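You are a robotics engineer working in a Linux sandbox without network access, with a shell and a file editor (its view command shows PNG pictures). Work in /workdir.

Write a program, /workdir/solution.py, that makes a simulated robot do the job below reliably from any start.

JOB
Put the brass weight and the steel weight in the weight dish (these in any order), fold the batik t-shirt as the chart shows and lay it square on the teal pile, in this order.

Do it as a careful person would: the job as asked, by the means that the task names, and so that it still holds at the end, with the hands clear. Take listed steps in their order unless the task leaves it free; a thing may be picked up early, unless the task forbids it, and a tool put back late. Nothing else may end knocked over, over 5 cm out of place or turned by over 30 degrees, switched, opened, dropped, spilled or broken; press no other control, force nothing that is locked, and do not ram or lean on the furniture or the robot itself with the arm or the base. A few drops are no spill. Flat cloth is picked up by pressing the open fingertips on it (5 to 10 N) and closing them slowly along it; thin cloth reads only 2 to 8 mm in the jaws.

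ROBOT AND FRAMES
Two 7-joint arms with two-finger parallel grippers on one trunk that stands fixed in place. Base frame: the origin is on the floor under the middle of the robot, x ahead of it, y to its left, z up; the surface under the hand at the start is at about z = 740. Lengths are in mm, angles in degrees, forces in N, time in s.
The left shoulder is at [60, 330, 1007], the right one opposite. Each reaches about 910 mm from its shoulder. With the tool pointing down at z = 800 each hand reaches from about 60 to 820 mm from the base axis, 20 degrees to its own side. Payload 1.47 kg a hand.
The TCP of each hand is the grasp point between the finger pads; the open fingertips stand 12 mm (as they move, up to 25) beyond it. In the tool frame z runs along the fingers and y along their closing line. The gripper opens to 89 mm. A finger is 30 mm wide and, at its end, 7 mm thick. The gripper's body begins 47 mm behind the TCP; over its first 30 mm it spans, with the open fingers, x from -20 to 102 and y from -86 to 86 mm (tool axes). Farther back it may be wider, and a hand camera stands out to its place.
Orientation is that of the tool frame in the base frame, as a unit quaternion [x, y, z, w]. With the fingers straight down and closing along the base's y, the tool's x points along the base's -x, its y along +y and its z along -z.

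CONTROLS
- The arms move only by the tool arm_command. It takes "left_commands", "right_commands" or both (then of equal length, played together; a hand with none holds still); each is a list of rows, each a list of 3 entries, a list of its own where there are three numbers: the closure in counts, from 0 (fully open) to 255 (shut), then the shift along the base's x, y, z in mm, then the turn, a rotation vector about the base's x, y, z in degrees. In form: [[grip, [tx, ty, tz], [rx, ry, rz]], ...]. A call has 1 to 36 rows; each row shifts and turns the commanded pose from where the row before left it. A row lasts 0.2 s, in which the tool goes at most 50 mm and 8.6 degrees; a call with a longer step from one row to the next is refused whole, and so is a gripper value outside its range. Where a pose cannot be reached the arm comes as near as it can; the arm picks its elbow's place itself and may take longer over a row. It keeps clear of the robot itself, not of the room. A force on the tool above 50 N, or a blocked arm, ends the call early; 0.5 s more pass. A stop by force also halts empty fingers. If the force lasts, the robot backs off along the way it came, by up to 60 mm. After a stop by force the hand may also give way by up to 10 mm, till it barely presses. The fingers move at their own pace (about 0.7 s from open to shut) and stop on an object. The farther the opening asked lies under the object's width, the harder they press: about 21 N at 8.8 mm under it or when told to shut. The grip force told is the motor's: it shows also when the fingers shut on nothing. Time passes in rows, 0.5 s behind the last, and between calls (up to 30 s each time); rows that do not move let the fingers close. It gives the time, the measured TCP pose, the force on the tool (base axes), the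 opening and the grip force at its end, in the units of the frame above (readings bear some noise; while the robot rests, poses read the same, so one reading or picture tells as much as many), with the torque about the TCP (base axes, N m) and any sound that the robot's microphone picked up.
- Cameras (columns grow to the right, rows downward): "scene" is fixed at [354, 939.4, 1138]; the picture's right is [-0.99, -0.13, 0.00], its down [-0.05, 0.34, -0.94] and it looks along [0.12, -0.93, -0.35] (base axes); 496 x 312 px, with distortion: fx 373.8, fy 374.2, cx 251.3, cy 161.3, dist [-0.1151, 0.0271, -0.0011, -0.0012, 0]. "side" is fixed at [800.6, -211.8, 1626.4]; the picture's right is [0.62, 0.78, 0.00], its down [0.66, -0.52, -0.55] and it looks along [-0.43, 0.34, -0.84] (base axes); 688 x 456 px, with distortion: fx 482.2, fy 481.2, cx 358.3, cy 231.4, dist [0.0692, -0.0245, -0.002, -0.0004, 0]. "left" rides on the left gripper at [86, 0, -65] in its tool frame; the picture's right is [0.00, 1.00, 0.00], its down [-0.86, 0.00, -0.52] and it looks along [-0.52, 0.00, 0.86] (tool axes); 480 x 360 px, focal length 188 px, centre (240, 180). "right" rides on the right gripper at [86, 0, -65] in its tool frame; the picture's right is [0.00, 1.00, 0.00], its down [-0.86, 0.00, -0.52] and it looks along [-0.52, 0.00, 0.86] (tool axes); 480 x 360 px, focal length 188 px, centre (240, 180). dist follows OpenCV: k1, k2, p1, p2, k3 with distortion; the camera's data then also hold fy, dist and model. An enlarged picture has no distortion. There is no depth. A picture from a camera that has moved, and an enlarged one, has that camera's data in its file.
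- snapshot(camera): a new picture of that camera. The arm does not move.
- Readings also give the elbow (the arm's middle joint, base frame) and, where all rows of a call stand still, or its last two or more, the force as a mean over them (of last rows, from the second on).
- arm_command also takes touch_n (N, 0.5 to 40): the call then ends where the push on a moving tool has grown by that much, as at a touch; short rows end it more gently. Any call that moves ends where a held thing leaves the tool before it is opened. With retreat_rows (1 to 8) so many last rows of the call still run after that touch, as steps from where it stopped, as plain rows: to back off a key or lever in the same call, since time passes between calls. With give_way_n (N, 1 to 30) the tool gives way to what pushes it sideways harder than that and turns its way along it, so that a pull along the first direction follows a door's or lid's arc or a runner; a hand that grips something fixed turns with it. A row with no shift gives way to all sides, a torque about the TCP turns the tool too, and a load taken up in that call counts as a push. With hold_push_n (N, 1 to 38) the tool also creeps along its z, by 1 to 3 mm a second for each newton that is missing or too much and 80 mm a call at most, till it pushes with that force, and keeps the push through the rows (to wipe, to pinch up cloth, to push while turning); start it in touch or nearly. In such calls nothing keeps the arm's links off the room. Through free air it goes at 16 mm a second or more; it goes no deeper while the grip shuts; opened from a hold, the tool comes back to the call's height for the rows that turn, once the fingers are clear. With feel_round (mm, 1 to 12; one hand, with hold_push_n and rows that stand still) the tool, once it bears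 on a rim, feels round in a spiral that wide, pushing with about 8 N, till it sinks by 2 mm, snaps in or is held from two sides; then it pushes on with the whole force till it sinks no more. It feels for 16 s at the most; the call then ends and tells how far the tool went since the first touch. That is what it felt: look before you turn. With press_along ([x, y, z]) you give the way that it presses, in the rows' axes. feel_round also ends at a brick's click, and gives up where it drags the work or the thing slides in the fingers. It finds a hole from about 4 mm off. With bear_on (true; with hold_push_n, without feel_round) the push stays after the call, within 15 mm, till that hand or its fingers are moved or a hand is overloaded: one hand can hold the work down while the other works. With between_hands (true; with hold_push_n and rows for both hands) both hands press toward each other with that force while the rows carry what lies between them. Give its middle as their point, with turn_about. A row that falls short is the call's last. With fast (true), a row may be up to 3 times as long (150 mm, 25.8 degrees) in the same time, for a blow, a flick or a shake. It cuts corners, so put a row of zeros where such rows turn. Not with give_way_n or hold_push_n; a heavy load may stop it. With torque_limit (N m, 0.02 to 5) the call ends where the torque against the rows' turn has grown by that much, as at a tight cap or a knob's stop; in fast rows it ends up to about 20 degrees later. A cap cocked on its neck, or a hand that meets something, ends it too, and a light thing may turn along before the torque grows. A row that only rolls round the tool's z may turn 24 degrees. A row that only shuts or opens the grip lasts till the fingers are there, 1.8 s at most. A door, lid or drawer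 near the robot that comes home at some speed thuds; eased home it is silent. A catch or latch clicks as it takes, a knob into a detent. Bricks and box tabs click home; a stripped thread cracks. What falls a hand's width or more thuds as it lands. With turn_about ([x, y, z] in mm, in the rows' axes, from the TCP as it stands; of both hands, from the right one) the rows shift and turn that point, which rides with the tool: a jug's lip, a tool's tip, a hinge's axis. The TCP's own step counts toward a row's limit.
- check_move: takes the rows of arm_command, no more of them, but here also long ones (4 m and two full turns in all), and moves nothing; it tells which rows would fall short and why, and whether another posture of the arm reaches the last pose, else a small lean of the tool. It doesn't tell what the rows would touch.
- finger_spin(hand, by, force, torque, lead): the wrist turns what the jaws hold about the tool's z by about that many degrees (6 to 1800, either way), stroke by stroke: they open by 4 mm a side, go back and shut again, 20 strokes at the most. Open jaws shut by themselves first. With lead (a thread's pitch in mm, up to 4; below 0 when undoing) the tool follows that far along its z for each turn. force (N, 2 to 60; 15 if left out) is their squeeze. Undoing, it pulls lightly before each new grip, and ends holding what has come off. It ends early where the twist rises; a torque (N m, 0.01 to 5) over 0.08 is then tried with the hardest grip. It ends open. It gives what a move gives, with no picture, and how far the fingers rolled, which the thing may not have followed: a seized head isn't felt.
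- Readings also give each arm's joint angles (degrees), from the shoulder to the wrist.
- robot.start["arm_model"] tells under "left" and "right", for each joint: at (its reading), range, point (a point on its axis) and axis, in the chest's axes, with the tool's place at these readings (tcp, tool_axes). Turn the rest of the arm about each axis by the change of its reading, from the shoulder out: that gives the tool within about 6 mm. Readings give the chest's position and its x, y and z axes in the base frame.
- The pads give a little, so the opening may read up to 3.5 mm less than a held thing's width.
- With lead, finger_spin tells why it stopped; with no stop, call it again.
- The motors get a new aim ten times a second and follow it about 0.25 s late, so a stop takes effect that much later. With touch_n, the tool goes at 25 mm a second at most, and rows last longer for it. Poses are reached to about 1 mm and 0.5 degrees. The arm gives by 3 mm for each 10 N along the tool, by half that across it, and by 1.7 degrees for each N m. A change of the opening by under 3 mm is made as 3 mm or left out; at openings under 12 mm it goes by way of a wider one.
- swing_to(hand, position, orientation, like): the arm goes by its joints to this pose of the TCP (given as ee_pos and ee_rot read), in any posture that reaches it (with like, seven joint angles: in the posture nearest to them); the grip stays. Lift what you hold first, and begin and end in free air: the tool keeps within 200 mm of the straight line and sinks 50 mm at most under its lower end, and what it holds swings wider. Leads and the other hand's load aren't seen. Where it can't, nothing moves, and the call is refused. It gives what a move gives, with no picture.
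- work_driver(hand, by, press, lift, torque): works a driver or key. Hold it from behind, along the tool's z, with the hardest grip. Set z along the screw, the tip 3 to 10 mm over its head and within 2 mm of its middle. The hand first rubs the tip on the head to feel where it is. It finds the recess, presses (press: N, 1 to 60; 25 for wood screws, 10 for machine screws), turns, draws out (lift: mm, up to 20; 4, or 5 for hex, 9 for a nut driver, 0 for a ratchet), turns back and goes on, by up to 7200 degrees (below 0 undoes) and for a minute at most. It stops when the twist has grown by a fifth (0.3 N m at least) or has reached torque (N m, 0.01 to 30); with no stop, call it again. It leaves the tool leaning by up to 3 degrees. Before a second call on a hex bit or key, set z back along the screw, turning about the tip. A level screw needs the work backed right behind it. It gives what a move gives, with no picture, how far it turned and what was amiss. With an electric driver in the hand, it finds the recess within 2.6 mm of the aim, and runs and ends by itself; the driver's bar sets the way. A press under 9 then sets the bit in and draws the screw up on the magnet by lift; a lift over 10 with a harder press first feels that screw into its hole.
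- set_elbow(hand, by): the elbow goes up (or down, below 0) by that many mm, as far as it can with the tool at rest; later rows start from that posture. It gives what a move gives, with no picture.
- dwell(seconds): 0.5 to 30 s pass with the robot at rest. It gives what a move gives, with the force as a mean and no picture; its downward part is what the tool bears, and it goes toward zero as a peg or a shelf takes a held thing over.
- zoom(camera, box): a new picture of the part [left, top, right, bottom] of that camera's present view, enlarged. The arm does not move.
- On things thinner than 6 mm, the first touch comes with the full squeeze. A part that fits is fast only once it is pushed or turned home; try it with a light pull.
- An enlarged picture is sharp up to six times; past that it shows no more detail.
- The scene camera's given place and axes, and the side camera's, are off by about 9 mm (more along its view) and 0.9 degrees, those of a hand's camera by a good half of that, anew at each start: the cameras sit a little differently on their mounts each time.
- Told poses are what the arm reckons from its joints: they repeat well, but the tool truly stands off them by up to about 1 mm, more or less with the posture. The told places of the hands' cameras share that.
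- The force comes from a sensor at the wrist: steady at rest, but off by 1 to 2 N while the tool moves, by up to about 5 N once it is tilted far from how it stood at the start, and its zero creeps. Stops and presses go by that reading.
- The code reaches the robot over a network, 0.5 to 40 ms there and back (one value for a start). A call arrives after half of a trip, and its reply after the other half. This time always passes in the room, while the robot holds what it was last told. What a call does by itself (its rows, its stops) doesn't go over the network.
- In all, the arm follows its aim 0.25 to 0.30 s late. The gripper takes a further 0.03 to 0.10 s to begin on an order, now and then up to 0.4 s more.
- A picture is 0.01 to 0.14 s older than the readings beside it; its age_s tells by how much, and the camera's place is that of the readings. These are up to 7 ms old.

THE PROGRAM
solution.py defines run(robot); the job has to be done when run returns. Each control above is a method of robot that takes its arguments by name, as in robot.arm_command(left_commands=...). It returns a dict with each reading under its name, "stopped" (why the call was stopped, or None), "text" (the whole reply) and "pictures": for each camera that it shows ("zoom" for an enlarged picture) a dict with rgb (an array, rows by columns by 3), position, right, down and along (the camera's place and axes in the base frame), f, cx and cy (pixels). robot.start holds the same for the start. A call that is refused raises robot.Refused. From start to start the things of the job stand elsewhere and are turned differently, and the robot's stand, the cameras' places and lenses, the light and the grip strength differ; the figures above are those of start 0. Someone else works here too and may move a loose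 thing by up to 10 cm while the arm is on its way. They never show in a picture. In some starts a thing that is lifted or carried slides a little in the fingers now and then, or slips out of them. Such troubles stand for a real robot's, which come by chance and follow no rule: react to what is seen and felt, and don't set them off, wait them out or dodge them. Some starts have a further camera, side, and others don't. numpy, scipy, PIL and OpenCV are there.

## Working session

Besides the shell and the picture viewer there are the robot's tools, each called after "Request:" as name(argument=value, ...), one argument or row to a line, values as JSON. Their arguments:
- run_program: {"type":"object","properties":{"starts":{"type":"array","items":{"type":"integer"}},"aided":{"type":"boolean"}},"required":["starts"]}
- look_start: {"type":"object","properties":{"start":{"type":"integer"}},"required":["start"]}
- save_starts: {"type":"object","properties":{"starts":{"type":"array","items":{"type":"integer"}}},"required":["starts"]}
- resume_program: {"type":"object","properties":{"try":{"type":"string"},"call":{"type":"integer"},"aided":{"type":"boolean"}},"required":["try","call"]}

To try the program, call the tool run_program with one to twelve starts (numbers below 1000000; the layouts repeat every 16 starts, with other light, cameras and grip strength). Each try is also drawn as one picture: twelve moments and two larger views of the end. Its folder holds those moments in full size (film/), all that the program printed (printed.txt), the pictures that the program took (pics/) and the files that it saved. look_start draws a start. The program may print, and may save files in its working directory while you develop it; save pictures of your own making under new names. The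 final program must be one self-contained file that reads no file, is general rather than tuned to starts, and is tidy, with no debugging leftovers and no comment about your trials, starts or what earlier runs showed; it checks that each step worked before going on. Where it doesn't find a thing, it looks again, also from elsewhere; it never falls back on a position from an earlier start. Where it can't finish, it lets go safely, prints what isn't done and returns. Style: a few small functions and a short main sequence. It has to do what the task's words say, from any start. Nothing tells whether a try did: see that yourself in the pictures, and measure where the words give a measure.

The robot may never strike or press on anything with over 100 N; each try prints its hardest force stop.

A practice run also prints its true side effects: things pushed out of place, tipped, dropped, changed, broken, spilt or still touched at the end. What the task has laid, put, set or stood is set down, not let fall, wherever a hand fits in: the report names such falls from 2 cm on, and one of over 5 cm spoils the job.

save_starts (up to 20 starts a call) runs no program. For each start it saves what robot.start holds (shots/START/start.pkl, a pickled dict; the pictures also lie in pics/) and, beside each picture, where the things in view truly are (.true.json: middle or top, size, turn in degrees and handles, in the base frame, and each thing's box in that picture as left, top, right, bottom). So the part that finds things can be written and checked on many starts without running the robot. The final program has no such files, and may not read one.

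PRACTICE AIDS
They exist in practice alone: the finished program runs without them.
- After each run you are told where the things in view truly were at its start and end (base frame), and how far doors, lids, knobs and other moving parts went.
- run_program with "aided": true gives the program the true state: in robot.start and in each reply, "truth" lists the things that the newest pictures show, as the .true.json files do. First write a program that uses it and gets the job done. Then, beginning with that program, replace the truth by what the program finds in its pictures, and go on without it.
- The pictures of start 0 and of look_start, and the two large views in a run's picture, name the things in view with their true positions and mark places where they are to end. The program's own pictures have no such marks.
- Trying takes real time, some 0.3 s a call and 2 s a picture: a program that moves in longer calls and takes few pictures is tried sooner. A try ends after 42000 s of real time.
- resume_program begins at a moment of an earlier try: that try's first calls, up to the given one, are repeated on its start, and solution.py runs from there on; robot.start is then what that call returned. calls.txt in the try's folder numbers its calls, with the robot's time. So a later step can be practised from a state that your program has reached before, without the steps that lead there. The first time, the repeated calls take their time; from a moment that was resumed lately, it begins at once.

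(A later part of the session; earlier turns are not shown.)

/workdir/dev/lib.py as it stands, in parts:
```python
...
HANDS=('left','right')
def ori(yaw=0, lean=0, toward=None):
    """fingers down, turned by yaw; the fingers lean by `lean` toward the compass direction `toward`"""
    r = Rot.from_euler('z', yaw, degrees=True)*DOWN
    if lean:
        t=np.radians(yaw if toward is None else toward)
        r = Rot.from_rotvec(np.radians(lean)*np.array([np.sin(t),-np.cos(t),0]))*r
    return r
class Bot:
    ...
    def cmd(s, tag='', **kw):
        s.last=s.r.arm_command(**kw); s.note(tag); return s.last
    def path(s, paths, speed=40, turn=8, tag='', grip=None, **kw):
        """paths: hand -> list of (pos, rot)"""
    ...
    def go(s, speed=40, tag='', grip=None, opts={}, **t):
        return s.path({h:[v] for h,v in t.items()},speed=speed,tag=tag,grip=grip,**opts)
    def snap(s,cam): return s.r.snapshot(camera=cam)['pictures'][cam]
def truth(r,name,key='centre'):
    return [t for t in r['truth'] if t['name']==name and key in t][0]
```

Request:
run_program(
  starts=[0],
  aided=true,
)

```text
start 0: the program ran to its end; ended at 33 s after 27 calls; force stops 0; side effects: none; picture: runs/003_start0/film.png
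truly, at the start (base frame, mm): brass weight middle [390.0, 250.0, 758.0], turned -77.0 degrees; weight dish top [290.0, 350.0, 745.0], turned -90.0 degrees; steel weight middle [391.0, -211.0, 758.0], turned -109.0 degrees; batik t-shirt middle [456.0, 20.0, 742.0], its own corners (two of the hem, then the upper outer ends) [[224.0, 187.0, 742.0], [225.0, -146.0, 744.0], [571.0, -232.0, 743.0], [571.0, 273.0, 743.0]], the middle of its top edge [659.0, 20.0, 742.0], 100% lying open; weight dish middle [290.0, 350.0, 751.0], turned -90.0 degrees; folding chart middle [793.0, 91.0, 873.0], turned -94.0 degrees; folded batik t-shirt middle [345.0, -390.0, 771.0], turned -100.0 degrees; folded batik t-shirt middle [355.0, -393.0, 750.0], turned -103.0 degrees
truly, at the end (base frame, mm): brass weight middle [390.0, 250.0, 758.0], turned -77.0 degrees; weight dish top [290.0, 350.0, 745.0], turned -90.0 degrees; steel weight middle [391.0, -211.0, 758.0], turned -109.0 degrees; batik t-shirt middle [456.0, 20.0, 742.0], its own corners (two of the hem, then the upper outer ends) [[224.0, 187.0, 742.0], [225.0, -146.0, 744.0], [571.0, -232.0, 743.0], [571.0, 273.0, 743.0]], the middle of its top edge [659.0, 20.0, 742.0], 100% lying open; weight dish middle [290.0, 350.0, 751.0], turned -90.0 degrees; folding chart middle [793.0, 91.0, 873.0], turned -94.0 degrees; folded batik t-shirt middle [345.0, -390.0, 771.0], turned -100.0 degrees; folded batik t-shirt middle [355.0, -393.0, 750.0], turned -103.0 degrees
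9.4, 141.7]
left_elbow: [202.8, 214.1, 1241.0]
right_ee_pos: [457.9, -66.4, 1028.4]
right_ee_rot: [-0.001, 1.0, 0.0, 0.0]
right_force: [0.0, 0.2, 0.1]
right_moment: [-0.02, -0.01, 0.0]
right_opening: 88.8
right_finger_force: 0.2
right_joint angles: [28.3, -0.3, 5.2, 107.2, 0.1, 73.1, -146.6]
right_elbow: [102.2, -302.0, 1299.9]
left joints allow a turn about the tool's z of: [340.0, -40.0]
chest position: [-0.1, 0.0, 1006.9]
chest axes: [[1.0, 0.0, 0.0], [0.0, 1.0, 0.0], [0.0, 0.0, 1.0]]
stopped in row 6 (left hand): the force on the tool changed by as much as was asked; the commanded pose now lies on the row's line, as far along as the tool got
[] t=32.8 real=104 stop=None | l [499.7 380.6 899.8] F[ 0.6 -0.3 -0.1] o=88.8 | r [ 457.9  -66.4 1028.2] F[-0.1  0.2 -0.2] o=88.8
{'stopped': None, 'text': 'left hand would fall short: row 1 (row 1: joint 1 at its end (1 is at the shoulder); short by 124.0 mm and 0.0 degrees; no clear posture reaches the last pose from here)', 'left hand would fall short': 'row 1 (row 1: joint 1 at its end (1 is at the shoulder); short by 124.0 mm and 0.0 degrees; no clear posture reaches the last pose from here)', 'truth': [{'name': 'brass weight', 'centre': [390.0, 250.0, 758.0], 'size': [44.0, 44.0, 36.0], 'yaw': -77.0, 'tilt': 0, 'foot_top_z': [740.0, 776.0]}, {'name': 'weight dish', 'top': [290.0, 350.0, 745.0], 'size': [124.0, 70.0], 'yaw': -90.0}, {'name': 'steel weight', 'centre': [391.0, -211.0, 758.0], 'size': [44.0, 44.0, 36.0], 'yaw': -109.0, 'tilt': 0, 'foot_top_z': [740.0, 776.0]}, {'name': 'batik t-shirt', 'centre': [456.0, 20.0, 742.0], 'corners': [[224.0, 187.0, 742.0], [225.0, -146.0, 744.0], [571.0, -232.0, 743.0], [571.0, 273.0, 743.0]], 'top_z': 747.0, 'own_corners': [[224.0, 187.0, 742.0], [225.0, -146.0, 744.0], [571.0, -232.0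, 743.0], [571.0, 273.0, 743.0]], 'lies_open': 1.0, 'neck': [659.0, 20.0, 742.0]}, {'name': 'weight dish', 'centre': [290.0, 350.0, 751.0], 'size': [140.0, 85.0, 22.0], 'yaw': -90.0, 'tilt': 0, 'foot_top_z': [740.0, 762.0]}, {'name': 'folding chart', 'centre': [793.0, 91.0, 873.0], 'size': [420.0, 193.0, 265.0], 'yaw': -94.0, 'tilt': 0, 'foot_top_z': [740.0, 1005.0]}, {'name': 'folded batik t-shirt', 'centre': [345.0, -390.0, 771.0], 'size': [189.0, 229.0, 21.0], 'yaw': -100.0, 'tilt': 0, 'foot_top_z': [761.0, 782.0]}, {'name': 'folded batik t-shirt', 'centre': [355.0, -393.0, 750.0], 'size': [189.0, 229.0, 21.0], 'yaw': -103.0, 'tilt': 0, 'foot_top_z': [738.0, 762.0]}], 'pictures': {}}
```

```bash
cd /workdir; cut -c1-400 runs/003_start0/printed.txt | grep -v "^right_\|^chest"; ls runs/003_start0/pics | head -20; ls runs/003_start0/pics | wc -l
```

```text
[] t=1.8 real=6 stop=None | l [500.  379.8 800.2] F[ 0.5 -0.1  0.1] o=88.8 | r [ 457.9  -66.3 1028.5] F[0.1 0.2 0. ] o=88.8
time: 1.8
left_ee_pos: [500.0, 379.8, 800.2]
left_ee_rot: [-0.001, 1.0, 0.0, -0.001]
left_force: [0.5, -0.1, 0.1]
left_moment: [0.03, 0.07, -0.01]
left_opening: 88.8
left_finger_force: 0.0
left_joint angles: [-122.8, -25.6, 116.4, 132.1, 35.5, 41.8, 148.0]
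left_elbow: [179.1, 232.0, 1261.0]
left joints allow a turn about the tool's z of: [340.0, -40.0]
dict_keys([]) dict_keys(['stopped', 'text', 'time', 'left_ee_pos', 'left_ee_rot', 'left_force', 'left_moment', 'left_opening', 'left_finger_force', 'left_joint angles', 'left_elbow', 'right_ee_pos', 'right_ee_rot', 'right_force', 'right_moment', 'right_opening', 'right_finger_force', 'right_joint angles', 'right_elbow', "left joints allow a turn about the tool's z of", 'chest position', 'chest axe
[] t=2.6 real=9 stop=None | l [499.7 380.1 771.2] F[ 0.2 -0.3 -0.1] o=88.8 | r [ 457.8  -66.4 1028.4] F[ 0.1  0.  -0.2] o=88.8
[g] t=3.4 real=12 stop=None | l [499.8 380.1 771.5] F[ 0.5 -0.3  0. ] o=88.8 | r [ 457.9  -66.4 1028.4] F[-0.1  0.  -0.1] o=88.8
[touch 0] t=6.2 real=24 stop=stopped in row 12 (left hand): the force on the tool changed by as much as was asked; the commanded pose now lies on the row's line, as far along as the tool got | l [499.9 380.6 752.3] F[ 0.1 -0.1 -0.1] o=88.8 | r [ 457.9  -66.4 1028.4] F[ 0.   0.1 -0.1] o=88.8
[] t=7.6 real=30 stop=None | l [500.1 379.  771.3] F[0.4 0.  0. ] o=68.0 | r [ 457.9  -66.5 1028.4] F[-0.1  0.2 -0.2] o=88.8
[g] t=8.4 real=32 stop=None | l [500.1 379.  771.3] F[0.4 0.  0.2] o=68.0 | r [ 457.9  -66.5 1028.4] F[-0.1  0.2  0. ] o=88.8
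[touch 60] t=10.6 real=42 stop=stopped in row 8 (left hand): the force on the tool changed by as much as was asked; the commanded pose now lies on the row's line, as far along as the tool got | l [500.3 380.5 759.5] F[ 0.5 -0.5  0.3] o=68.0 | r [ 457.9  -66.4 1028.4] F[0.1 0.  0.1] o=88.8
[] t=11.3 real=44 stop=None | l [500.2 379.2 771.8] F[ 0.  -0.4  0.2] o=46.8 | r [ 458.   -66.4 1028.4] F[-0.1 -0.1  0. ] o=88.8
[g] t=12.1 real=47 stop=None | l [500.5 379.5 771.8] F[ 0.  -0.6  0.2] o=46.8 | r [ 457.9  -66.5 1028.4] F[0.  0.3 0. ] o=88.8
[touch 120] t=13.8 real=52 stop=stopped in row 6 (left hand): the force on the tool changed by as much as was asked; the commanded pose now lies on the row's line, as far along as the tool got | l [500.2 379.7 763.5] F[ 0.2 -0.5  0.1] o=46.8 | r [ 457.9  -66.4 1028.4] F[0.  0.1 0. ] o=88.8
[] t=15.2 real=56 stop=None | l [500.2 379.5 771.3] F[ 0.3 -0.1  0.1] o=32.8 | r [ 457.9  -66.4 1028.3] F[-0.1 -0.1  0. ] o=88.8
[g] t=16.0 real=58 stop=None | l [500.2 379.5 771.2] F[ 0.3 -0.2  0. ] o=32.8 | r [ 457.9  -66.4 1028.4] F[-0.2  0.   0.1] o=88.8
[touch 160] t=17.6 real=63 stop=stopped in row 5 (left hand): the force on the tool changed by as much as was asked; the commanded pose now lies on the row's line, as far along as the tool got | l [500.1 379.7 764.8] F[0.2 0.  0.2] o=32.8 | r [ 457.9  -66.4 1028.4] F[-0.1  0.1  0.1] o=88.8
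[] t=18.9 real=67 stop=None | l [500.1 380.1 771.8] F[ 0.3 -0.1 -0.2] o=22.8 | r [ 457.9  -66.4 1028.3] F[-0.1  0.   0.1] o=88.8
[g] t=19.7 real=70 stop=None | l [500.1 380.2 771.8] F[ 0.3  0.  -0.3] o=22.8 | r [ 457.9  -66.4 1028.4] F[0. 0. 0.] o=88.8
[touch 190] t=21.3 real=73 stop=stopped in row 5 (left hand): the force on the tool changed by as much as was asked; the commanded pose now lies on the row's line, as far along as the tool got | l [499.8 379.8 765.3] F[0.3 0.1 0.4] o=22.8 | r [ 457.9  -66.4 1028.4] F[-0.1  0.   0. ] o=88.8
[] t=22.0 real=75 stop=None | l [499.5 380.5 771.7] F[-0.3 -0.3 -0.3] o=12.0 | r [ 457.9  -66.4 1028.4] F[0.  0.  0.1] o=88.8
[g] t=22.8 real=76 stop=None | l [500.  380.4 772.1] F[ 0.3 -0.4  0. ] o=12.0 | r [ 457.9  -66.4 1028.4] F[-0.2  0.2  0. ] o=88.8
[touch 220] t=24.5 real=81 stop=stopped in row 6 (left hand): the force on the tool changed by as much as was asked; the commanded pose now lies on the row's line, as far along as the tool got | l [499.9 379.7 765.3] F[ 0.6 -0.3  0.7] o=12.0 | r [ 457.9  -66.4 1028.4] F[0.  0.3 0. ] o=88.8
[] t=25.2 real=84 stop=None | l [500.1 380.3 772.1] F[0.6 0.1 0. ] o=6.0 | r [ 458.   -66.4 1028.3] F[-0.1  0.1  0.1] o=88.8
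[g] t=26.0 real=86 stop=None | l [500.2 380.4 771.9] F[ 0.4  0.  -0.1] o=6.0 | r [ 457.9  -66.4 1028.4] F[ 0.   0.3 -0.3] o=88.8
[touch 240] t=27.6 real=90 stop=stopped in row 5 (left hand): the force on the tool changed by as much as was asked; the commanded pose now lies on the row's line, as far along as the tool got | l [500.1 380.3 765.1] F[ 0.5 -0.4 -0.2] o=6.0 | r [ 457.9  -66.4 1028.4] F[0.1 0.1 0. ] o=88.8
[] t=28.9 real=93 stop=None | l [500.1 380.4 771.3] F[ 0.4 -0.3  0.1] o=0.0 | r [ 457.9  -66.4 1028.4] F[-0.3  0.2  0.1] o=88.8
[g] t=29.7 real=96 stop=None | l [500.1 380.4 771.3] F[ 0.3 -0.3  0.2] o=0.0 | r [ 457.9  -66.4 1028.4] F[-0.1  0.  -0.1] o=88.8
[touch 255] t=31.4 real=100 stop=stopped in row 6 (left hand): the force on the tool changed by as much as was asked; the commanded pose now lies on the row's line, as far along as the tool got | l [500.2 380.1 764.4] F[ 0.7 -0.5  0.2] o=0.0 | r [ 457.9  -66.4 1028.4] F[0.  0.2 0.1] o=88.8
time: 31.4
left_ee_pos: [500.2, 380.1, 764.4]
left_ee_rot: [0.0, 1.0, 0.0, 0.0]
left_force: [0.7, -0.5, 0.2]
left_moment: [0.09, 0.1, -0.01]
left_opening: 0.0
left_finger_force: 17.0
left_joint angles: [-127.0, -31.9, 121.9, 131.6, 44.8, 39.4, 141.7]
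left_elbow: [202.8, 214.1, 1241.0]
left joints allow a turn about the tool's z of: [340.0, -40.0]
stopped in row 6 (left hand): the force on the tool changed by as much as was asked; the commanded pose now lies on the row's line, as far along as the tool got
[] t=32.8 real=104 stop=None | l [499.7 380.6 899.8] F[ 0.6 -0.3 -0.1] o=88.8 | r [ 457.9  -66.4 1028.2] F[-0.1  0.2 -0.2] o=88.8
{'stopped': None, 'text': 'left hand would fall short: row 1 (row 1: joint 1 at its end (1 is at the shoulder); short by 124.0 mm and 0.0 degrees; no clear posture reaches the last pose from here)', 'left hand would fall short': 'row 1 (row 1: joint 1 at its end (1 is at the shoulder); short by 124.0 mm and 0.0 degrees; no clear posture reaches the last pose from here)', 'truth': [{'name': 'brass 
000_left.json
000_left.png
000_right.json
000_right.png
000_scene.json
000_scene.png
000_side.json
000_side.png
8
```

```bash
cd /workdir; cat >> dev/lib.py <<'EOF'
def counts(mm): return int(round(255*(1-mm/89.)))
def project(pic,P):
    d=np.asarray(P,float)-pic['position']; x,y,z=d@pic['right'],d@pic['down'],d@pic['along']
    x,y=x/z,y/z
    if 'dist' in pic:
        k1,k2,p1,p2,k3=pic['dist']; r2=x*x+y*y; q=1+k1*r2+k2*r2*r2
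        x,y=x*q+2*p1*x*y+p2*(r2+2*x*x), y*q+p1*(r2+2*y*y)+2*p2*x*y
    return np.stack([pic['cx']+pic['f']*x,pic['cy']+pic.get('fy',pic['f'])*y],-1)
def zoom_at(b,cam,P,half):
    """enlarged picture of a fixed camera round a point"""
    pic=b.r.start['pictures'].get(cam) or b.snap(cam)
    b.r.start['pictures'][cam]=pic
    u,v=project(pic,P); s=pic['f']*half/np.linalg.norm(np.asarray(P)-pic['position'])
    H,W=pic['rgb'].shape[:2]; sy=s*H/W
    return b.r.zoom(camera=cam,box=[int(max(0,u-s)),int(max(0,v-sy)),int(min(W,u+s)),int(min(H,v+sy))])['pictures']['zoom']
def sheet(name,ims,cols=3,w=640,h=430):
    ims=[cv2.resize((i['rgb'] if isinstance(i,dict) else i)[:,:,::-1],(w,h),interpolation=cv2.INTER_AREA) for i in ims]
    for k,i in enumerate(ims): cv2.putText(i,str(k),(5,25),0,0.8,(0,255,255),2)
    while len(ims)%cols: ims.append(np.zeros_like(ims[0]))
    cv2.imwrite(name,np.vstack([np.hstack(ims[i:i+cols]) for i in range(0,len(ims),cols)]))
EOF
cat > solution.py <<'EOF'
import sys; sys.path.insert(0,'/workdir/dev')
from lib import *
def run(robot):
    b=Bot(robot); S=robot.start
    br=np.array(truth(S,'brass weight')['centre']); st=np.array(truth(S,'steel weight')['centre']); d=np.array(truth(S,'weight dish','top')['top'])
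    ims=[zoom_at(b,'scene',br,60)]
    b.go(right=([400,-400,1030],ori(-30)),left=([390,250,1030],ori(0)))
    for w,dy in ((br,30),(st,-30)):
        b.go(left=([w[0],w[1],900],ori()),grip={'left':counts(55)})
        b.go(left=([w[0],w[1],783],ori()))
        ims.append(b.snap('left'))
        b.grip['left']=255
        b.cmd('close',left_commands=[[255,[0,0,0],[0,0,0]]])
        b.go(left=([w[0],w[1],860],ori()))
        ims.append(b.snap('left'))
        b.path({'left':[([d[0],d[1]+dy,860],ori(20)),([d[0],d[1]+dy,798],ori(20))]})
        b.go(left=([d[0],d[1]+dy,780],ori(20)),speed=3,opts=dict(touch_n=3))
        b.grip['left']=counts(45)
        b.cmd('open',left_commands=[[b.grip['left'],[0,0,0],[0,0,0]]])
        ims.append(zoom_at(b,'scene',d,120))
        b.go(left=([d[0],d[1]+dy,900],ori(20)))
    b.go(right=([400,-200,1030],ori(0)),left=([390,200,1030],ori(0)))
    print(b.last['text'])
    sheet('/workdir/pics/e1.png',ims)
EOF
```

```text
(no output)
```

Request:
run_program(
  starts=[0],
  aided=true,
)

```text
start 0: the program ran to its end; ended at 33 s after 25 calls; force stops 0; side effects: none; picture: runs/004_start0/film.png
truly, at the start (base frame, mm): brass weight middle [390.0, 250.0, 758.0], turned -77.0 degrees; weight dish top [290.0, 350.0, 745.0], turned -90.0 degrees; steel weight middle [391.0, -211.0, 758.0], turned -109.0 degrees; batik t-shirt middle [456.0, 20.0, 742.0], its own corners (two of the hem, then the upper outer ends) [[224.0, 187.0, 742.0], [225.0, -146.0, 744.0], [571.0, -232.0, 743.0], [571.0, 273.0, 743.0]], the middle of its top edge [659.0, 20.0, 742.0], 100% lying open; weight dish middle [290.0, 350.0, 751.0], turned -90.0 degrees; folding chart middle [793.0, 91.0, 873.0], turned -94.0 degrees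; folded batik t-shirt middle [345.0, -390.0, 771.0], turned -100.0 degrees; folded batik t-shirt middle [355.0, -393.0, 750.0], turned -103.0 degrees
truly, at the end (base frame, mm): brass weight middle [395.0, 261.0, 758.0], turned -84.0 degrees; weight dish top [290.0, 350.0, 745.0], turned -90.0 degrees; steel weight middle [391.0, -211.0, 758.0], turned -109.0 degrees; batik t-shirt middle [456.0, 20.0, 742.0], its own corners (two of the hem, then the upper outer ends) [[224.0, 187.0, 742.0], [225.0, -146.0, 744.0], [571.0, -232.0, 743.0], [571.0, 273.0, 743.0]], the middle of its top edge [659.0, 20.0, 742.0], 100% lying open; folded batik t-shirt middle [345.0, -390.0, 771.0], turned -100.0 degrees; weight dish middle [290.0, 350.0, 751.0], turned -90.0 degrees; folded batik t-shirt middle [355.0, -393.0, 750.0], turned -103.0 degrees
1] F[0.2 0.2 0.1] o=88.8
[] t=10.7 real=40 stop=None | l [289.6 380.  798.6] F[ 0.2 -0.3 -0.2] o=0.0 | r [ 400.4 -399.8 1030.1] F[-0.2  0.1  0.1] o=88.8
[] t=12.6 real=49 stop=None | l [290.4 380.1 779. ] F[ 0.5 -0.1  0.4] o=0.0 | r [ 400.5 -399.7 1030.2] F[ 0.1  0.2 -0.1] o=88.8
[open] t=13.8 real=53 stop=None | l [290.8 380.2 778.9] F[ 0.2 -0.5  0.3] o=44.8 | r [ 400.5 -399.8 1030.2] F[-0.1  0.1  0. ] o=88.8
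[] t=15.2 real=58 stop=None | l [289.4 380.8 900.2] F[ 0.6 -0.2 -0.1] o=44.8 | r [ 400.5 -399.8 1030.2] F[-0.1  0.   0.1] o=88.8
[] t=17.2 real=65 stop=None | l [332.  136.7 900.6] F[ 0.1 -0.2  0.2] o=54.8 | r [ 400.4 -399.9 1030.2] F[0.  0.2 0.1] o=88.8
[] t=18.0 real=68 stop=None | l [331.8 136.2 899.5] F[0.6 0.2 0.3] o=54.8 | r [ 400.5 -399.7 1030.1] F[0.  0.1 0. ] o=88.8
[close] t=19.1 real=72 stop=None | l [331.7 136.2 899.5] F[0.5 0.1 0.2] o=0.0 | r [ 400.5 -399.8 1030.2] F[ 0.   0.3 -0.1] o=88.8
[] t=19.9 real=76 stop=None | l [332.3 133.7 899.7] F[ 0.1 -0.2  0.2] o=0.0 | r [ 400.5 -399.8 1030.1] F[0.  0.2 0. ] o=88.8
[] t=21.9 real=85 stop=None | l [290.2 320.5 847. ] F[ 0.2 -0.2  0.4] o=0.0 | r [ 400.5 -399.8 1030.1] F[-0.1  0.   0. ] o=88.8
[] t=27.6 real=108 stop=None | l [289.9 320.1 813.6] F[0.4 0.1 0. ] o=0.0 | r [ 400.5 -399.8 1030.2] F[-0.2  0.3  0.1] o=88.8
[open] t=28.8 real=113 stop=None | l [289.9 320.1 813.6] F[0.5 0.1 0. ] o=45.2 | r [ 400.5 -399.8 1030.2] F[-0.1  0.3  0.2] o=88.8
[] t=30.0 real=117 stop=None | l [290.1 320.  899.9] F[ 0.3 -0.2  0.2] o=45.2 | r [ 400.5 -399.8 1030.2] F[-0.1  0.3  0. ] o=88.8
[] t=32.6 real=125 stop=None | l [ 389.7  200.  1029.9] F[ 0.3 -0.2 -0.1] o=45.2 | r [ 399.3 -201.5 1031. ] F[0.  0.1 0. ] o=88.8
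time: 32.6
left_ee_pos: [389.7, 200.0, 1029.9]
left_ee_rot: [-0.002, 1.0, 0.0, -0.003]
left_force: [0.3, -0.2, -0.1]
left_moment: [0.04, 0.05, -0.01]
left_opening: 45.2
left_finger_force: 0.1
left_joint angles: [-52.0, -48.3, 51.9, 127.1, 36.0, 88.4, 167.1]
left_elbow: [-29.1, 148.9, 1226.0]
right_ee_pos: [399.3, -201.5, 1031.0]
right_ee_rot: [0.001, 1.0, 0.001, 0.0]
right_force: [0.0, 0.1, 0.0]
right_moment: [-0.01, -0.01, -0.01]
right_opening: 88.8
right_finger_force: 0.1
right_joint angles: [25.0, -22.6, -3.7, 128.5, -1.4, 74.0, -157.9]
right_elbow: [3.1, -360.0, 1298.0]
left joints allow a turn about the tool's z of: [360.0, -40.0]
right joints allow a turn about the tool's z of: [360.0, -20.0]
chest position: [-0.1, 0.0, 1006.9]
chest axes: [[1.0, 0.0, 0.0], [0.0, 1.0, 0.0], [0.0, 0.0, 1.0]]
```

```bash
cd /workdir; cut -c1-300 runs/004_start0/printed.txt | head -30
```

```text
[] t=3.2 real=11 stop=None | l [ 390.4  249.6 1029.9] F[ 0.4 -0.2  0.2] o=88.8 | r [ 400.5 -399.8 1030.2] F[0.  0.  0.1] o=88.8
[] t=4.6 real=16 stop=None | l [389.7 249.7 899.9] F[ 0.2 -0.3  0.5] o=54.8 | r [ 400.3 -400.  1030.3] F[0.  0.  0.1] o=88.8
[] t=5.8 real=19 stop=None | l [389.6 250.5 782.6] F[ 0.   0.1 -0.3] o=54.8 | r [ 400.3 -399.9 1030.3] F[0.1 0.  0. ] o=88.8
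[close] t=7.0 real=25 stop=None | l [389.8 250.2 782.8] F[0.2 0.5 0.3] o=20.4 | r [ 400.5 -399.8 1030.2] F[0.1 0.1 0.1] o=88.8
[] t=8.2 real=30 stop=stopped in row 2 (left hand): the held thing left the tool; the commanded pose is now the measured one | l [390.7 249.2 860. ] F[0.2 0.  0.1] o=0.0 | r [ 400.5 -399.8 1030.1] F[0.2 0.2 0.1] o=88.8
[] t=10.7 real=40 stop=None | l [289.6 380.  798.6] F[ 0.2 -0.3 -0.2] o=0.0 | r [ 400.4 -399.8 1030.1] F[-0.2  0.1  0.1] o=88.8
[] t=12.6 real=49 stop=None | l [290.4 380.1 779. ] F[ 0.5 -0.1  0.4] o=0.0 | r [ 400.5 -399.7 1030.2] F[ 0.1  0.2 -0.1] o=88.8
[open] t=13.8 real=53 stop=None | l [290.8 380.2 778.9] F[ 0.2 -0.5  0.3] o=44.8 | r [ 400.5 -399.8 1030.2] F[-0.1  0.1  0. ] o=88.8
[] t=15.2 real=58 stop=None | l [289.4 380.8 900.2] F[ 0.6 -0.2 -0.1] o=44.8 | r [ 400.5 -399.8 1030.2] F[-0.1  0.   0.1] o=88.8
[] t=17.2 real=65 stop=None | l [332.  136.7 900.6] F[ 0.1 -0.2  0.2] o=54.8 | r [ 400.4 -399.9 1030.2] F[0.  0.2 0.1] o=88.8
[] t=18.0 real=68 stop=None | l [331.8 136.2 899.5] F[0.6 0.2 0.3] o=54.8 | r [ 400.5 -399.7 1030.1] F[0.  0.1 0. ] o=88.8
[close] t=19.1 real=72 stop=None | l [331.7 136.2 899.5] F[0.5 0.1 0.2] o=0.0 | r [ 400.5 -399.8 1030.2] F[ 0.   0.3 -0.1] o=88.8
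[] t=19.9 real=76 stop=None | l [332.3 133.7 899.7] F[ 0.1 -0.2  0.2] o=0.0 | r [ 400.5 -399.8 1030.1] F[0.  0.2 0. ] o=88.8
[] t=21.9 real=85 stop=None | l [290.2 320.5 847. ] F[ 0.2 -0.2  0.4] o=0.0 | r [ 400.5 -399.8 1030.1] F[-0.1  0.   0. ] o=88.8
[] t=27.6 real=108 stop=None | l [289.9 320.1 813.6] F[0.4 0.1 0. ] o=0.0 | r [ 400.5 -399.8 1030.2] F[-0.2  0.3  0.1] o=88.8
[open] t=28.8 real=113 stop=None | l [289.9 320.1 813.6] F[0.5 0.1 0. ] o=45.2 | r [ 400.5 -399.8 1030.2] F[-0.1  0.3  0.2] o=88.8
[] t=30.0 real=117 stop=None | l [290.1 320.  899.9] F[ 0.3 -0.2  0.2] o=45.2 | r [ 400.5 -399.8 1030.2] F[-0.1  0.3  0. ] o=88.8
[] t=32.6 real=125 stop=None | l [ 389.7  200.  1029.9] F[ 0.3 -0.2 -0.1] o=45.2 | r [ 399.3 -201.5 1031. ] F[0.  0.1 0. ] o=88.8
time: 32.6
left_ee_pos: [389.7, 200.0, 1029.9]
left_ee_rot: [-0.002, 1.0, 0.0, -0.003]
left_force: [0.3, -0.2, -0.1]
left_moment: [0.04, 0.05, -0.01]
left_opening: 45.2
left_finger_force: 0.1
left_joint angles: [-52.0, -48.3, 51.9, 127.1, 36.0, 88.4, 167.1]
left_elbow: [-29.1, 148.9, 1226.0]
right_ee_pos: [399.3, -201.5, 1031.0]
right_ee_rot: [0.001, 1.0, 0.001, 0.0]
right_force: [0.0, 0.1, 0.0]
```

View /workdir/pics/e1.png

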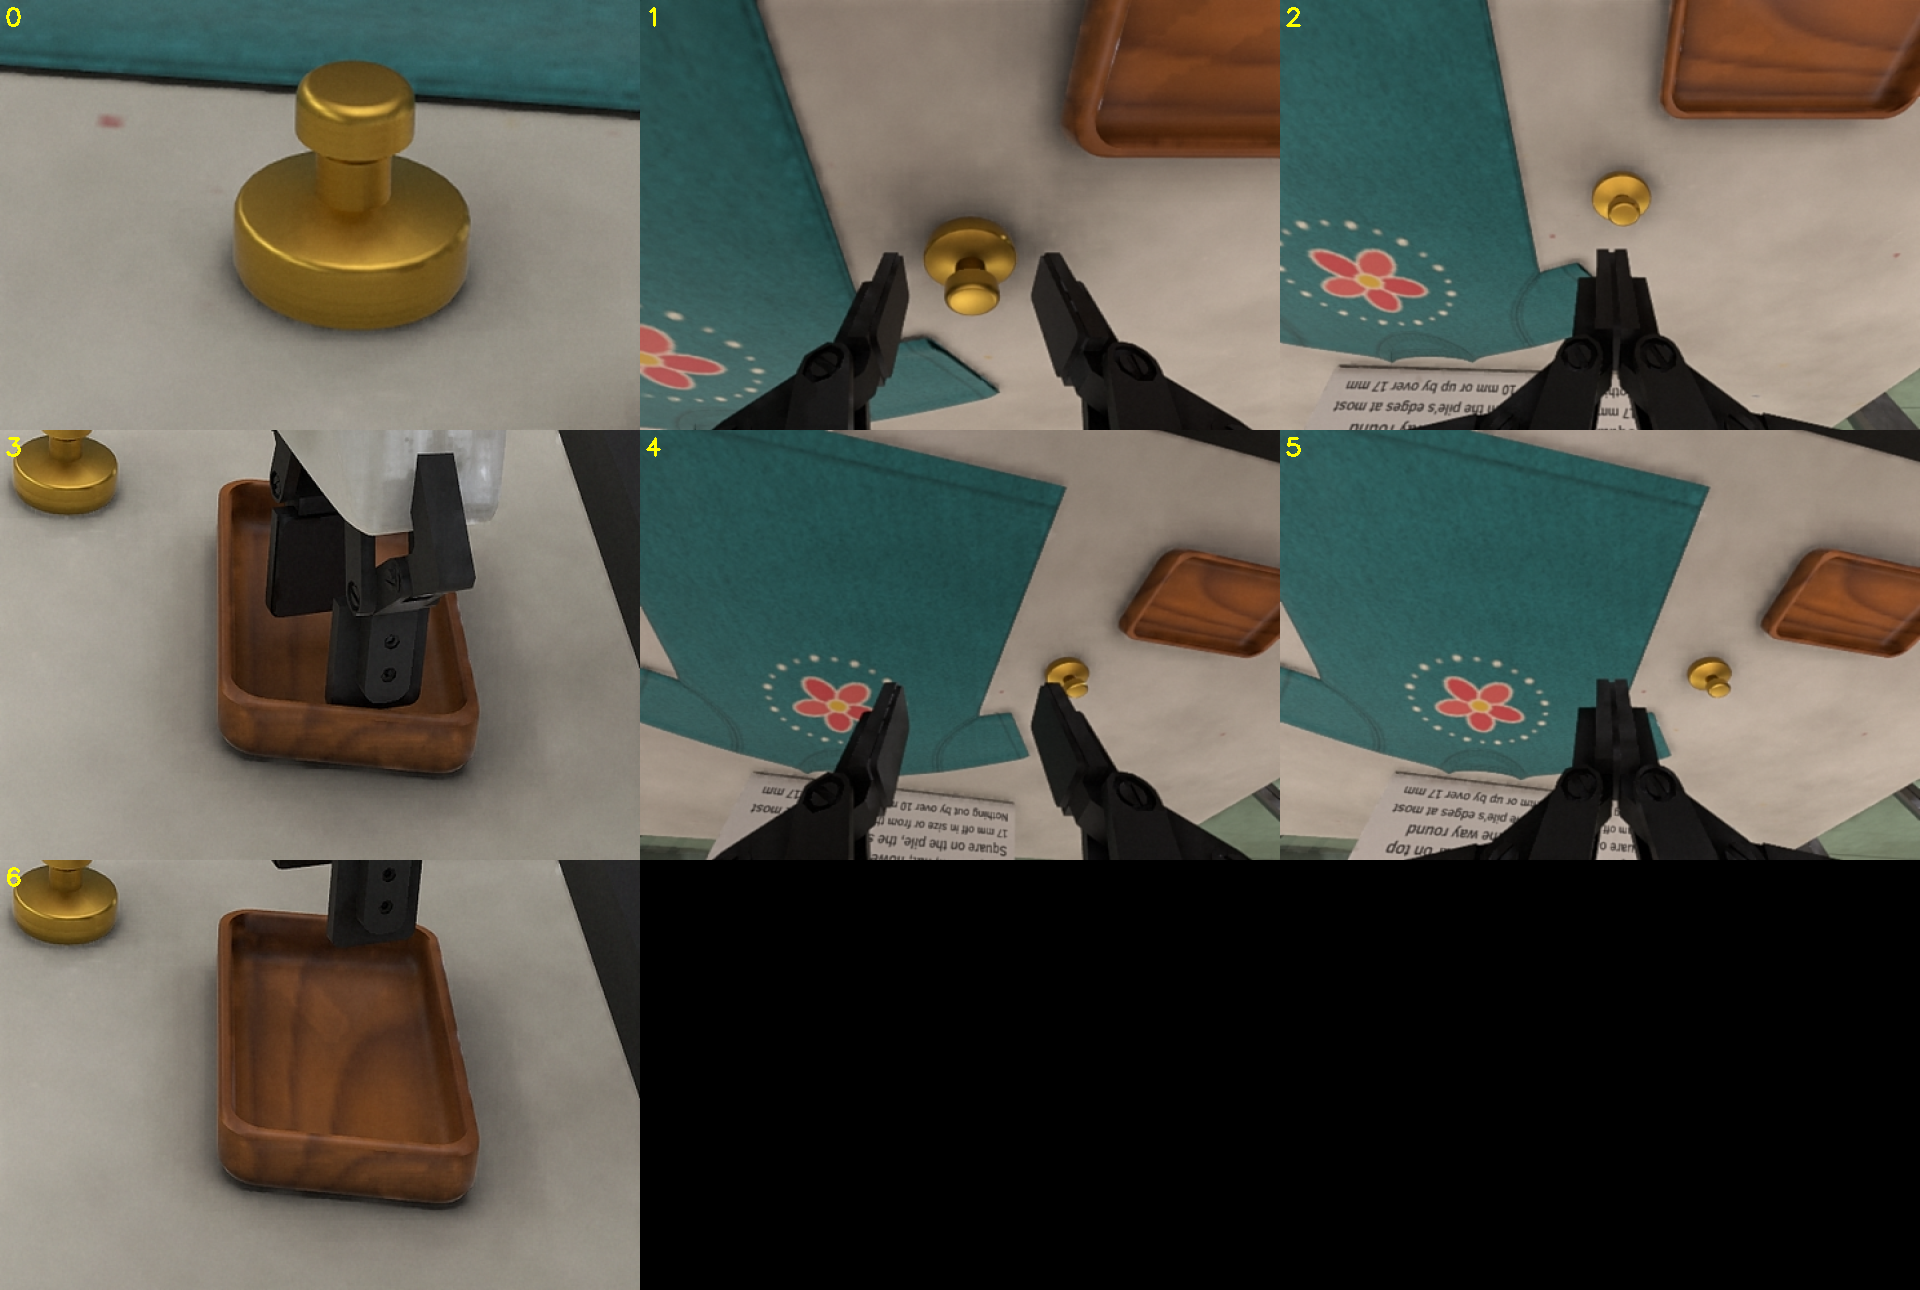

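```bash
cd /workdir; cat >> dev/lib.py <<'EOF'
Z=[0,0,0]
def pinch(b,hands,start,force=7,step=4,end=0,**kw):
    seq=list(np.arange(start-step,end,-step))+[end]
    rows=[[counts(start),Z,Z]]*2+[[counts(o),Z,Z] for o in seq]+[[counts(end),Z,Z]]*2
    for h in hands: b.grip[h]=counts(end)
    return b.cmd('pinch',**{h+'_commands':rows for h in hands},hold_push_n=force,**kw)
def setgrip(b,**g):
    for h in g: b.grip[h]=counts(g[h])
    return b.cmd('grip',**{h+'_commands':[[b.grip[h],Z,Z]] for h in g})
EOF
cat > solution.py <<'EOF'
import sys; sys.path.insert(0,'/workdir/dev')
from lib import *
def run(robot):
    b=Bot(robot); S=robot.start
    ims=[]
    L=np.array([224+15,150,0]); R=np.array([225+20,-110,0])
    up=lambda p,z:[p[0],p[1],z]
    b.go(left=(up(L,900),ori(90)),right=(up(R,900),ori(0)),grip={'left':counts(44),'right':counts(44)})
    b.go(left=(up(L,770),ori(90)),right=(up(R,770),ori(0)))
    ims+=[b.snap('left'),b.snap('right')]
    pinch(b,HANDS,44)
    print(b.last['text'])
    ims+=[b.snap('left'),b.snap('right'),zoom_at(b,'scene',up(L,760),100)]
    b.go(left=(up(L,850),ori(90)),right=(up(R,850),ori(0)),speed=15)
    ims+=[b.snap('left'),b.snap('right'),zoom_at(b,'scene',up(L,800),150),zoom_at(b,'side',[260,20,800],300)]
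    print(truth(b.last,'batik t-shirt'))
    sheet('/workdir/pics/e2.png',ims)
EOF
```

```text
(no output)
```

Request:
run_program(
  starts=[0],
  aided=true,
)

```text
start 0: the program ran to its end; ended at 5 s after 13 calls; force stops 0; side effects: none; picture: runs/005_start0/film.png
truly, at the start (base frame, mm): brass weight middle [390.0, 250.0, 758.0], turned -77.0 degrees; weight dish top [290.0, 350.0, 745.0], turned -90.0 degrees; steel weight middle [391.0, -211.0, 758.0], turned -109.0 degrees; batik t-shirt middle [456.0, 20.0, 742.0], its own corners (two of the hem, then the upper outer ends) [[224.0, 187.0, 742.0], [225.0, -146.0, 744.0], [571.0, -232.0, 743.0], [571.0, 273.0, 743.0]], the middle of its top edge [659.0, 20.0, 742.0], 100% lying open; weight dish middle [290.0, 350.0, 751.0], turned -90.0 degrees; folding chart middle [793.0, 91.0, 873.0], turned -94.0 degrees; folded batik t-shirt middle [345.0, -390.0, 771.0], turned -100.0 degrees; folded batik t-shirt middle [355.0, -393.0, 750.0], turned -103.0 degrees
truly, at the end (base frame, mm): brass weight middle [390.0, 250.0, 758.0], turned -77.0 degrees; weight dish top [290.0, 350.0, 745.0], turned -90.0 degrees; steel weight middle [391.0, -211.0, 758.0], turned -109.0 degrees; batik t-shirt middle [456.0, 20.0, 742.0], its own corners (two of the hem, then the upper outer ends) [[224.0, 187.0, 742.0], [225.0, -146.0, 744.0], [571.0, -232.0, 743.0], [571.0, 273.0, 743.0]], the middle of its top edge [659.0, 20.0, 742.0], 100% lying open; weight dish middle [290.0, 350.0, 751.0], turned -90.0 degrees; folded batik t-shirt middle [345.0, -390.0, 771.0], turned -100.0 degrees; folded batik t-shirt middle [355.0, -393.0, 750.0], turned -103.0 degrees
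[] t=2.2 real=5 stop=None | l [341.5 247.3 953.8] F[ 0.3 -0.3  0.1] o=43.6 | r [315.7 -95.3 942.5] F[-0.1  0.   0. ] o=44.4
[] t=3.0 real=7 stop=None | l [341.5 247.5 953.9] F[ 0.1 -0.3  0.4] o=43.6 | r [304.  -97.7 913.8] F[0.1 0.  0.1] o=44.4
[pinch] t=4.0 real=11 stop=None | l [340.1 248.5 950.5] F[ 0.3 -0.3 -0.1] o=43.6 | r [304.1 -98.1 908.1] F[-0.1  0.3  0. ] o=44.4
time: 4.0
left_ee_pos: [340.1, 248.5, 950.5]
left_ee_rot: [-0.448, 0.894, 0.0, -0.001]
left_force: [0.3, -0.3, -0.1]
left_mean force: [0.29, -0.18, 0.03]
left_moment: [0.04, 0.04, -0.01]
left_opening: 43.6
left_finger_force: 0.1
left_joint angles: [-98.8, -116.1, 40.7, 140.4, 67.2, 140.8, 175.2]
left_elbow: [137.1, 58.1, 913.9]
left hand out of reach, approached as far as the arm can: row 2 (row 2: joint 2, 7 at its end (1 is at the shoulder); short by 0.0 mm and 0.0 degrees)
right_ee_pos: [304.1, -98.1, 908.1]
right_ee_rot: [0.0, 1.0, -0.001, 0.0]
right_force: [-0.1, 0.3, 0.0]
right_mean force: [0.06, 0.15, 0.06]
right_moment: [-0.04, -0.01, 0.01]
right_opening: 44.4
right_finger_force: 0.1
right_joint angles: [33.1, -22.0, 10.1, 148.5, 4.7, 53.3, -140.3]
right_elbow: [3.1, -356.0, 1297.8]
left joints allow a turn about the tool's z of: [360.0, 0.0]
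right joints allow a turn about the tool's z of: [40.0, -40.0]
chest position: [-0.1, 0.0, 1006.9]
chest axes: [[1.0, 0.0, 0.0], [0.0, 1.0, 0.0], [0.0, 0.0, 1.0]]
[] t=5.4 real=17 stop=None | l [340.1 248.6 950.5] F[ 0.4 -0.4  0. ] o=0.0 | r [299.8 -98.8 903.8] F[0.1 0.4 0.1] o=0.0
{'name': 'batik t-shirt', 'centre': [456.0, 20.0, 742.0], 'corners': [[224.0, 187.0, 742.0], [225.0, -146.0, 744.0], [571.0, -232.0, 743.0], [571.0, 273.0, 743.0]], 'top_z': 747.0, 'own_corners': [[224.0, 187.0, 742.0], [225.0, -146.0, 744.0], [571.0, -232.0, 743.0], [571.0, 273.0, 743.0]], 'lies_open': 1.0, 'neck': [659.0, 20.0, 742.0]}
```

```bash
cd /workdir; cat > dev/lib.py <<'EOF'
import time, pickle, os
import numpy as np, cv2
from scipy.spatial.transform import Rotation as Rot
from scipy.optimize import least_squares
np.set_printoptions(precision=1, suppress=True, linewidth=200)
DOWN = Rot.from_quat([0,1,0,0])
HANDS=('left','right')
TIP=25.
Z=[0,0,0]
def P(x,y,z,yaw=180,lx=0,ly=0): return np.array([x,y,z,yaw,lx,ly],float)
def rot_of(p): return Rot.from_rotvec([p[5],-p[4],0],degrees=True)*Rot.from_euler('z',p[3],degrees=True)*DOWN
def tcp_of(p): return p[:3]-TIP*rot_of(p).apply([0,0,1])
def counts(mm): return int(round(255*(1-mm/89.)))
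def fk(m,q,chest=np.array([0,0,1007.])):
    R=Rot.identity(); t=np.zeros(3); pts=[]
    for a,p,d in zip(m['axis'],m['point'],np.array(q)-m['at']):
        pts.append(R.apply(p)+t+chest)
        r=Rot.from_rotvec(np.array(a)/np.linalg.norm(a)*d,degrees=True)
        t=t+R.apply(p-r.apply(p)); R=R*r
    return R.apply(m['tcp'])+t+chest, R*Rot.from_matrix(np.array(m['tool_axes']).T), pts
def upright(m,p):
    sh=np.array(m['point'][0]); az=np.degrees(np.arctan2(p[1]-sh[1],p[0]-sh[0])); s=m['axis'][0][2]
    q0=np.array([s*az,10,0,100,0,80,s*(az+180-p[3])])
    def f(q):
        t,R,_=fk(m,q); return np.r_[t-tcp_of(p),5*(R*rot_of(p).inv()).as_rotvec(degrees=True),0.2*q[2]]
    r=least_squares(f,q0); return r.x, np.linalg.norm(r.fun[:6])
class Bot:
    def __init__(s, robot):
        s.r=robot; s.last=robot.start; s.t0=time.time()
        s.grip={h:(counts(robot.start[h+'_opening']) if robot.start[h+'_finger_force']<5 else 255) for h in HANDS}
        s.fixed={}
    def tcp(s,h): return np.array(s.last[h+'_ee_pos'],float)
    def rot(s,h): return Rot.from_quat(s.last[h+'_ee_rot'])
    def pose(s,h):
        R=s.rot(h); z=R.apply([0,0,1]); n=np.hypot(z[0],z[1]); a=np.degrees(np.arctan2(n,-z[2])); l=z[:2]/max(n,1e-9)*a
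        x=(Rot.from_rotvec([l[1],-l[0],0],degrees=True).inv()*R).apply([-1,0,0]); yaw=np.degrees(np.arctan2(x[1],x[0]))
        p=s.tcp(h)+TIP*z; sg=1 if h=='right' else -1
        az=np.degrees(np.arctan2(p[1]+sg*330,p[0]-60)); g=az+180-sg*s.last[h+'_joint angles'][6]
        yaw+=360*round((g-yaw)/360)
        return np.r_[p,yaw,l]
    def note(s,tag):
        r=s.last
        ex=[k for k in r if 'out of reach' in k]
        print(f"[{tag}] t={r['time']:.1f} real={time.time()-s.t0:.0f} {(r.get('stopped') or '')[:70]}", *[f"| {h[0]} {s.pose(h)} F{np.array(r[h+'_force'])} o={r[h+'_opening']}" for h in HANDS], *[k[:5]+' '+str(r[k]) for k in ex], flush=True)
    def cmd(s, tag='', **kw):
        s.last=s.r.arm_command(**kw); s.note(tag); return s.last
    def rows(s,paths,speed=40,turn=8):
        seq={h:[s.pose(h)] for h in paths}
        for i in range(len(next(iter(paths.values())))):
            d={h:np.array(paths[h][i],float)-seq[h][-1] for h in paths}
            n=1
            for h,v in d.items():
                roll=np.linalg.norm(v[:3])<3 and np.linalg.norm(v[4:])<.7 and False
                n=max(n,int(np.ceil(max(np.linalg.norm(tcp_of(seq[h][-1]+v)-tcp_of(seq[h][-1]))/speed,np.linalg.norm(v[3:])/turn)-1e-6)))
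            for h in paths: a=seq[h][-1]; seq[h]+=[a+d[h]*(k+1)/n for k in range(n)]
        return {h:[[int(s.grip[h]),(tcp_of(b)-tcp_of(a)).tolist(),(rot_of(b)*rot_of(a).inv()).as_rotvec(degrees=True).tolist()] for a,b in zip(q,q[1:])] for h,q in seq.items()}
    def path(s, speed=40, turn=8, tag='', grip=None, opts={}, **paths):
        if grip: s.grip.update({h:counts(v) for h,v in grip.items()})
        rows=s.rows(paths,speed,turn)
        N=len(next(iter(rows.values())))
        for k in range(0,N,36):
            r=s.cmd(tag,**{h+'_commands':rows[h][k:k+36] for h in rows},**opts)
            if r['stopped']: break
        return r
    def go(s, speed=40, turn=8, tag='', grip=None, opts={}, **t):
        return s.path(speed,turn,tag,grip,opts,**{h:[v] for h,v in t.items()})
    def swing(s,h,p):
        q,e=upright(s.r.start['arm_model'][h],p)
        s.last=s.r.swing_to(hand=h,position=tcp_of(p).tolist(),orientation=rot_of(p).as_quat().tolist(),like=q.tolist()); s.note('swing')
        print(q,e,s.last[h+'_joint angles'])
    def snap(s,cam):
        r=s.r.snapshot(camera=cam); s.truth=r.get('truth'); return r['pictures'][cam]
    def joints(s): print(*[s.last[h+'_joint angles'] for h in HANDS])
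def truth(r,name,key='centre'):
    return ([t for t in r['truth'] if t['name']==name and key in t]+[None])[0]
def project(pic,X):
    d=np.asarray(X,float)-pic['position']; x,y,z=d@pic['right'],d@pic['down'],d@pic['along']
    x,y=x/z,y/z
    if 'dist' in pic:
        k1,k2,p1,p2,k3=pic['dist']; r2=x*x+y*y; q=1+k1*r2+k2*r2*r2
        x,y=x*q+2*p1*x*y+p2*(r2+2*x*x), y*q+p1*(r2+2*y*y)+2*p2*x*y
    return np.stack([pic['cx']+pic['f']*x,pic['cy']+pic.get('fy',pic['f'])*y],-1)
def zoom_at(b,cam,X,half):
    if cam not in b.fixed: b.fixed[cam]=b.r.start['pictures'].get(cam) or b.snap(cam)
    pic=b.fixed[cam]; X=np.asarray(X,float)[:3]
    u,v=project(pic,X); s=pic['f']*half/np.linalg.norm(X-pic['position'])
    H,W=pic['rgb'].shape[:2]; sy=s*H/W
    return b.r.zoom(camera=cam,box=[int(max(0,u-s)),int(max(0,v-sy)),int(min(W,u+s)),int(min(H,v+sy))])['pictures']['zoom']
def sheet(name,ims,cols=3,w=560,h=380):
    ims=[cv2.resize((i['rgb'] if isinstance(i,dict) else i)[:,:,::-1],(w,h),interpolation=cv2.INTER_AREA) for i in ims]
    for k,i in enumerate(ims): cv2.putText(i,str(k),(5,25),0,0.8,(0,255,255),2)
    while len(ims)%cols: ims.append(np.zeros_like(ims[0]))
    cv2.imwrite(name,np.vstack([np.hstack(ims[i:i+cols]) for i in range(0,len(ims),cols)]))
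def pinch(b,hands,start,force=7,step=4,end=0,**kw):
    seq=list(np.arange(start-step,end,-step))+[end]
    rows=[[counts(start),Z,Z]]*3+[[counts(o),Z,Z] for o in seq]+[[counts(end),Z,Z]]*2
    for h in hands: b.grip[h]=counts(end)
    return b.cmd('pinch',**{h+'_commands':rows for h in hands},hold_push_n=force,**kw)
def setgrip(b,**g):
    for h in g: b.grip[h]=counts(g[h])
    return b.cmd('grip',**{h+'_commands':[[b.grip[h],Z,Z]] for h in g})
def at(p,**k):
    p=np.array(p,float)
    for n,v in k.items():
        if n[0]=='d': p['x y z yaw lx ly'.split().index(n[1:])]+=v
        else: p['x y z yaw lx ly'.split().index(n)]=v
    return p
EOF
cat > solution.py <<'EOF'
import sys; sys.path.insert(0,'/workdir/dev')
from lib import *
def run(robot):
    b=Bot(robot); S=robot.start
    ims=[]
    L=P(224+15,150,745,270); R=P(225+20,-110,745,180)
    b.swing('left',at(L,z=950,dx=100)); b.swing('right',at(R,z=950,dx=100))
    b.go(left=at(L,z=850),right=at(R,z=850),grip={'left':44,'right':44})
    b.go(left=L,right=R); b.joints()
    ims+=[b.snap('left'),b.snap('right')]
    pinch(b,HANDS,44)
    print(b.last['text'])
    ims+=[b.snap('left'),b.snap('right'),zoom_at(b,'scene',L,100)]
    b.go(left=at(L,z=830),right=at(R,z=830),speed=15)
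    ims+=[b.snap('left'),b.snap('right'),zoom_at(b,'scene',at(L,z=800),150),zoom_at(b,'side',[260,20,800],300)]
    print(truth(b.last,'batik t-shirt'))
    sheet('/workdir/pics/e2.png',ims)
EOF
python3 - <<'EOF'
import sys; sys.path.insert(0,'/workdir/dev')
from lib import *
st=pickle.load(open('/workdir/shots/0/start.pkl','rb'))
m=st['arm_model']
print(fk(m['left'],[-98.8, -116.1, 40.7, 140.4, 67.2, 140.8, 175.2])[0])
for h,p in (('left',P(239,150,745,270)),('right',P(245,-110,745,180)),('left',P(790,60,745,180)),('left',P(790,60,745,180,20))): print(upright(m[h],p))
EOF
```

```text
[340.1 248.5 950.5]
(array([ 45.2, -14.9,   0. , 172.4,   0. ,  22.5, 135.1]), np.float64(3.411053606212984e-12))
(array([ 50. ,  -8.2,  -0. , 166. ,  -0. ,  22.2,  50. ]), np.float64(1.852388429620794e-11))
(array([20.3, 79.7, -0. , 22.9,  0. , 72.2, 20.3]), np.float64(40.81985867585678))
(array([ 22. ,  64.2,   0. ,  56.8, -11.3,  41. ,  29.4]), np.float64(2.668556102353659e-12))
```

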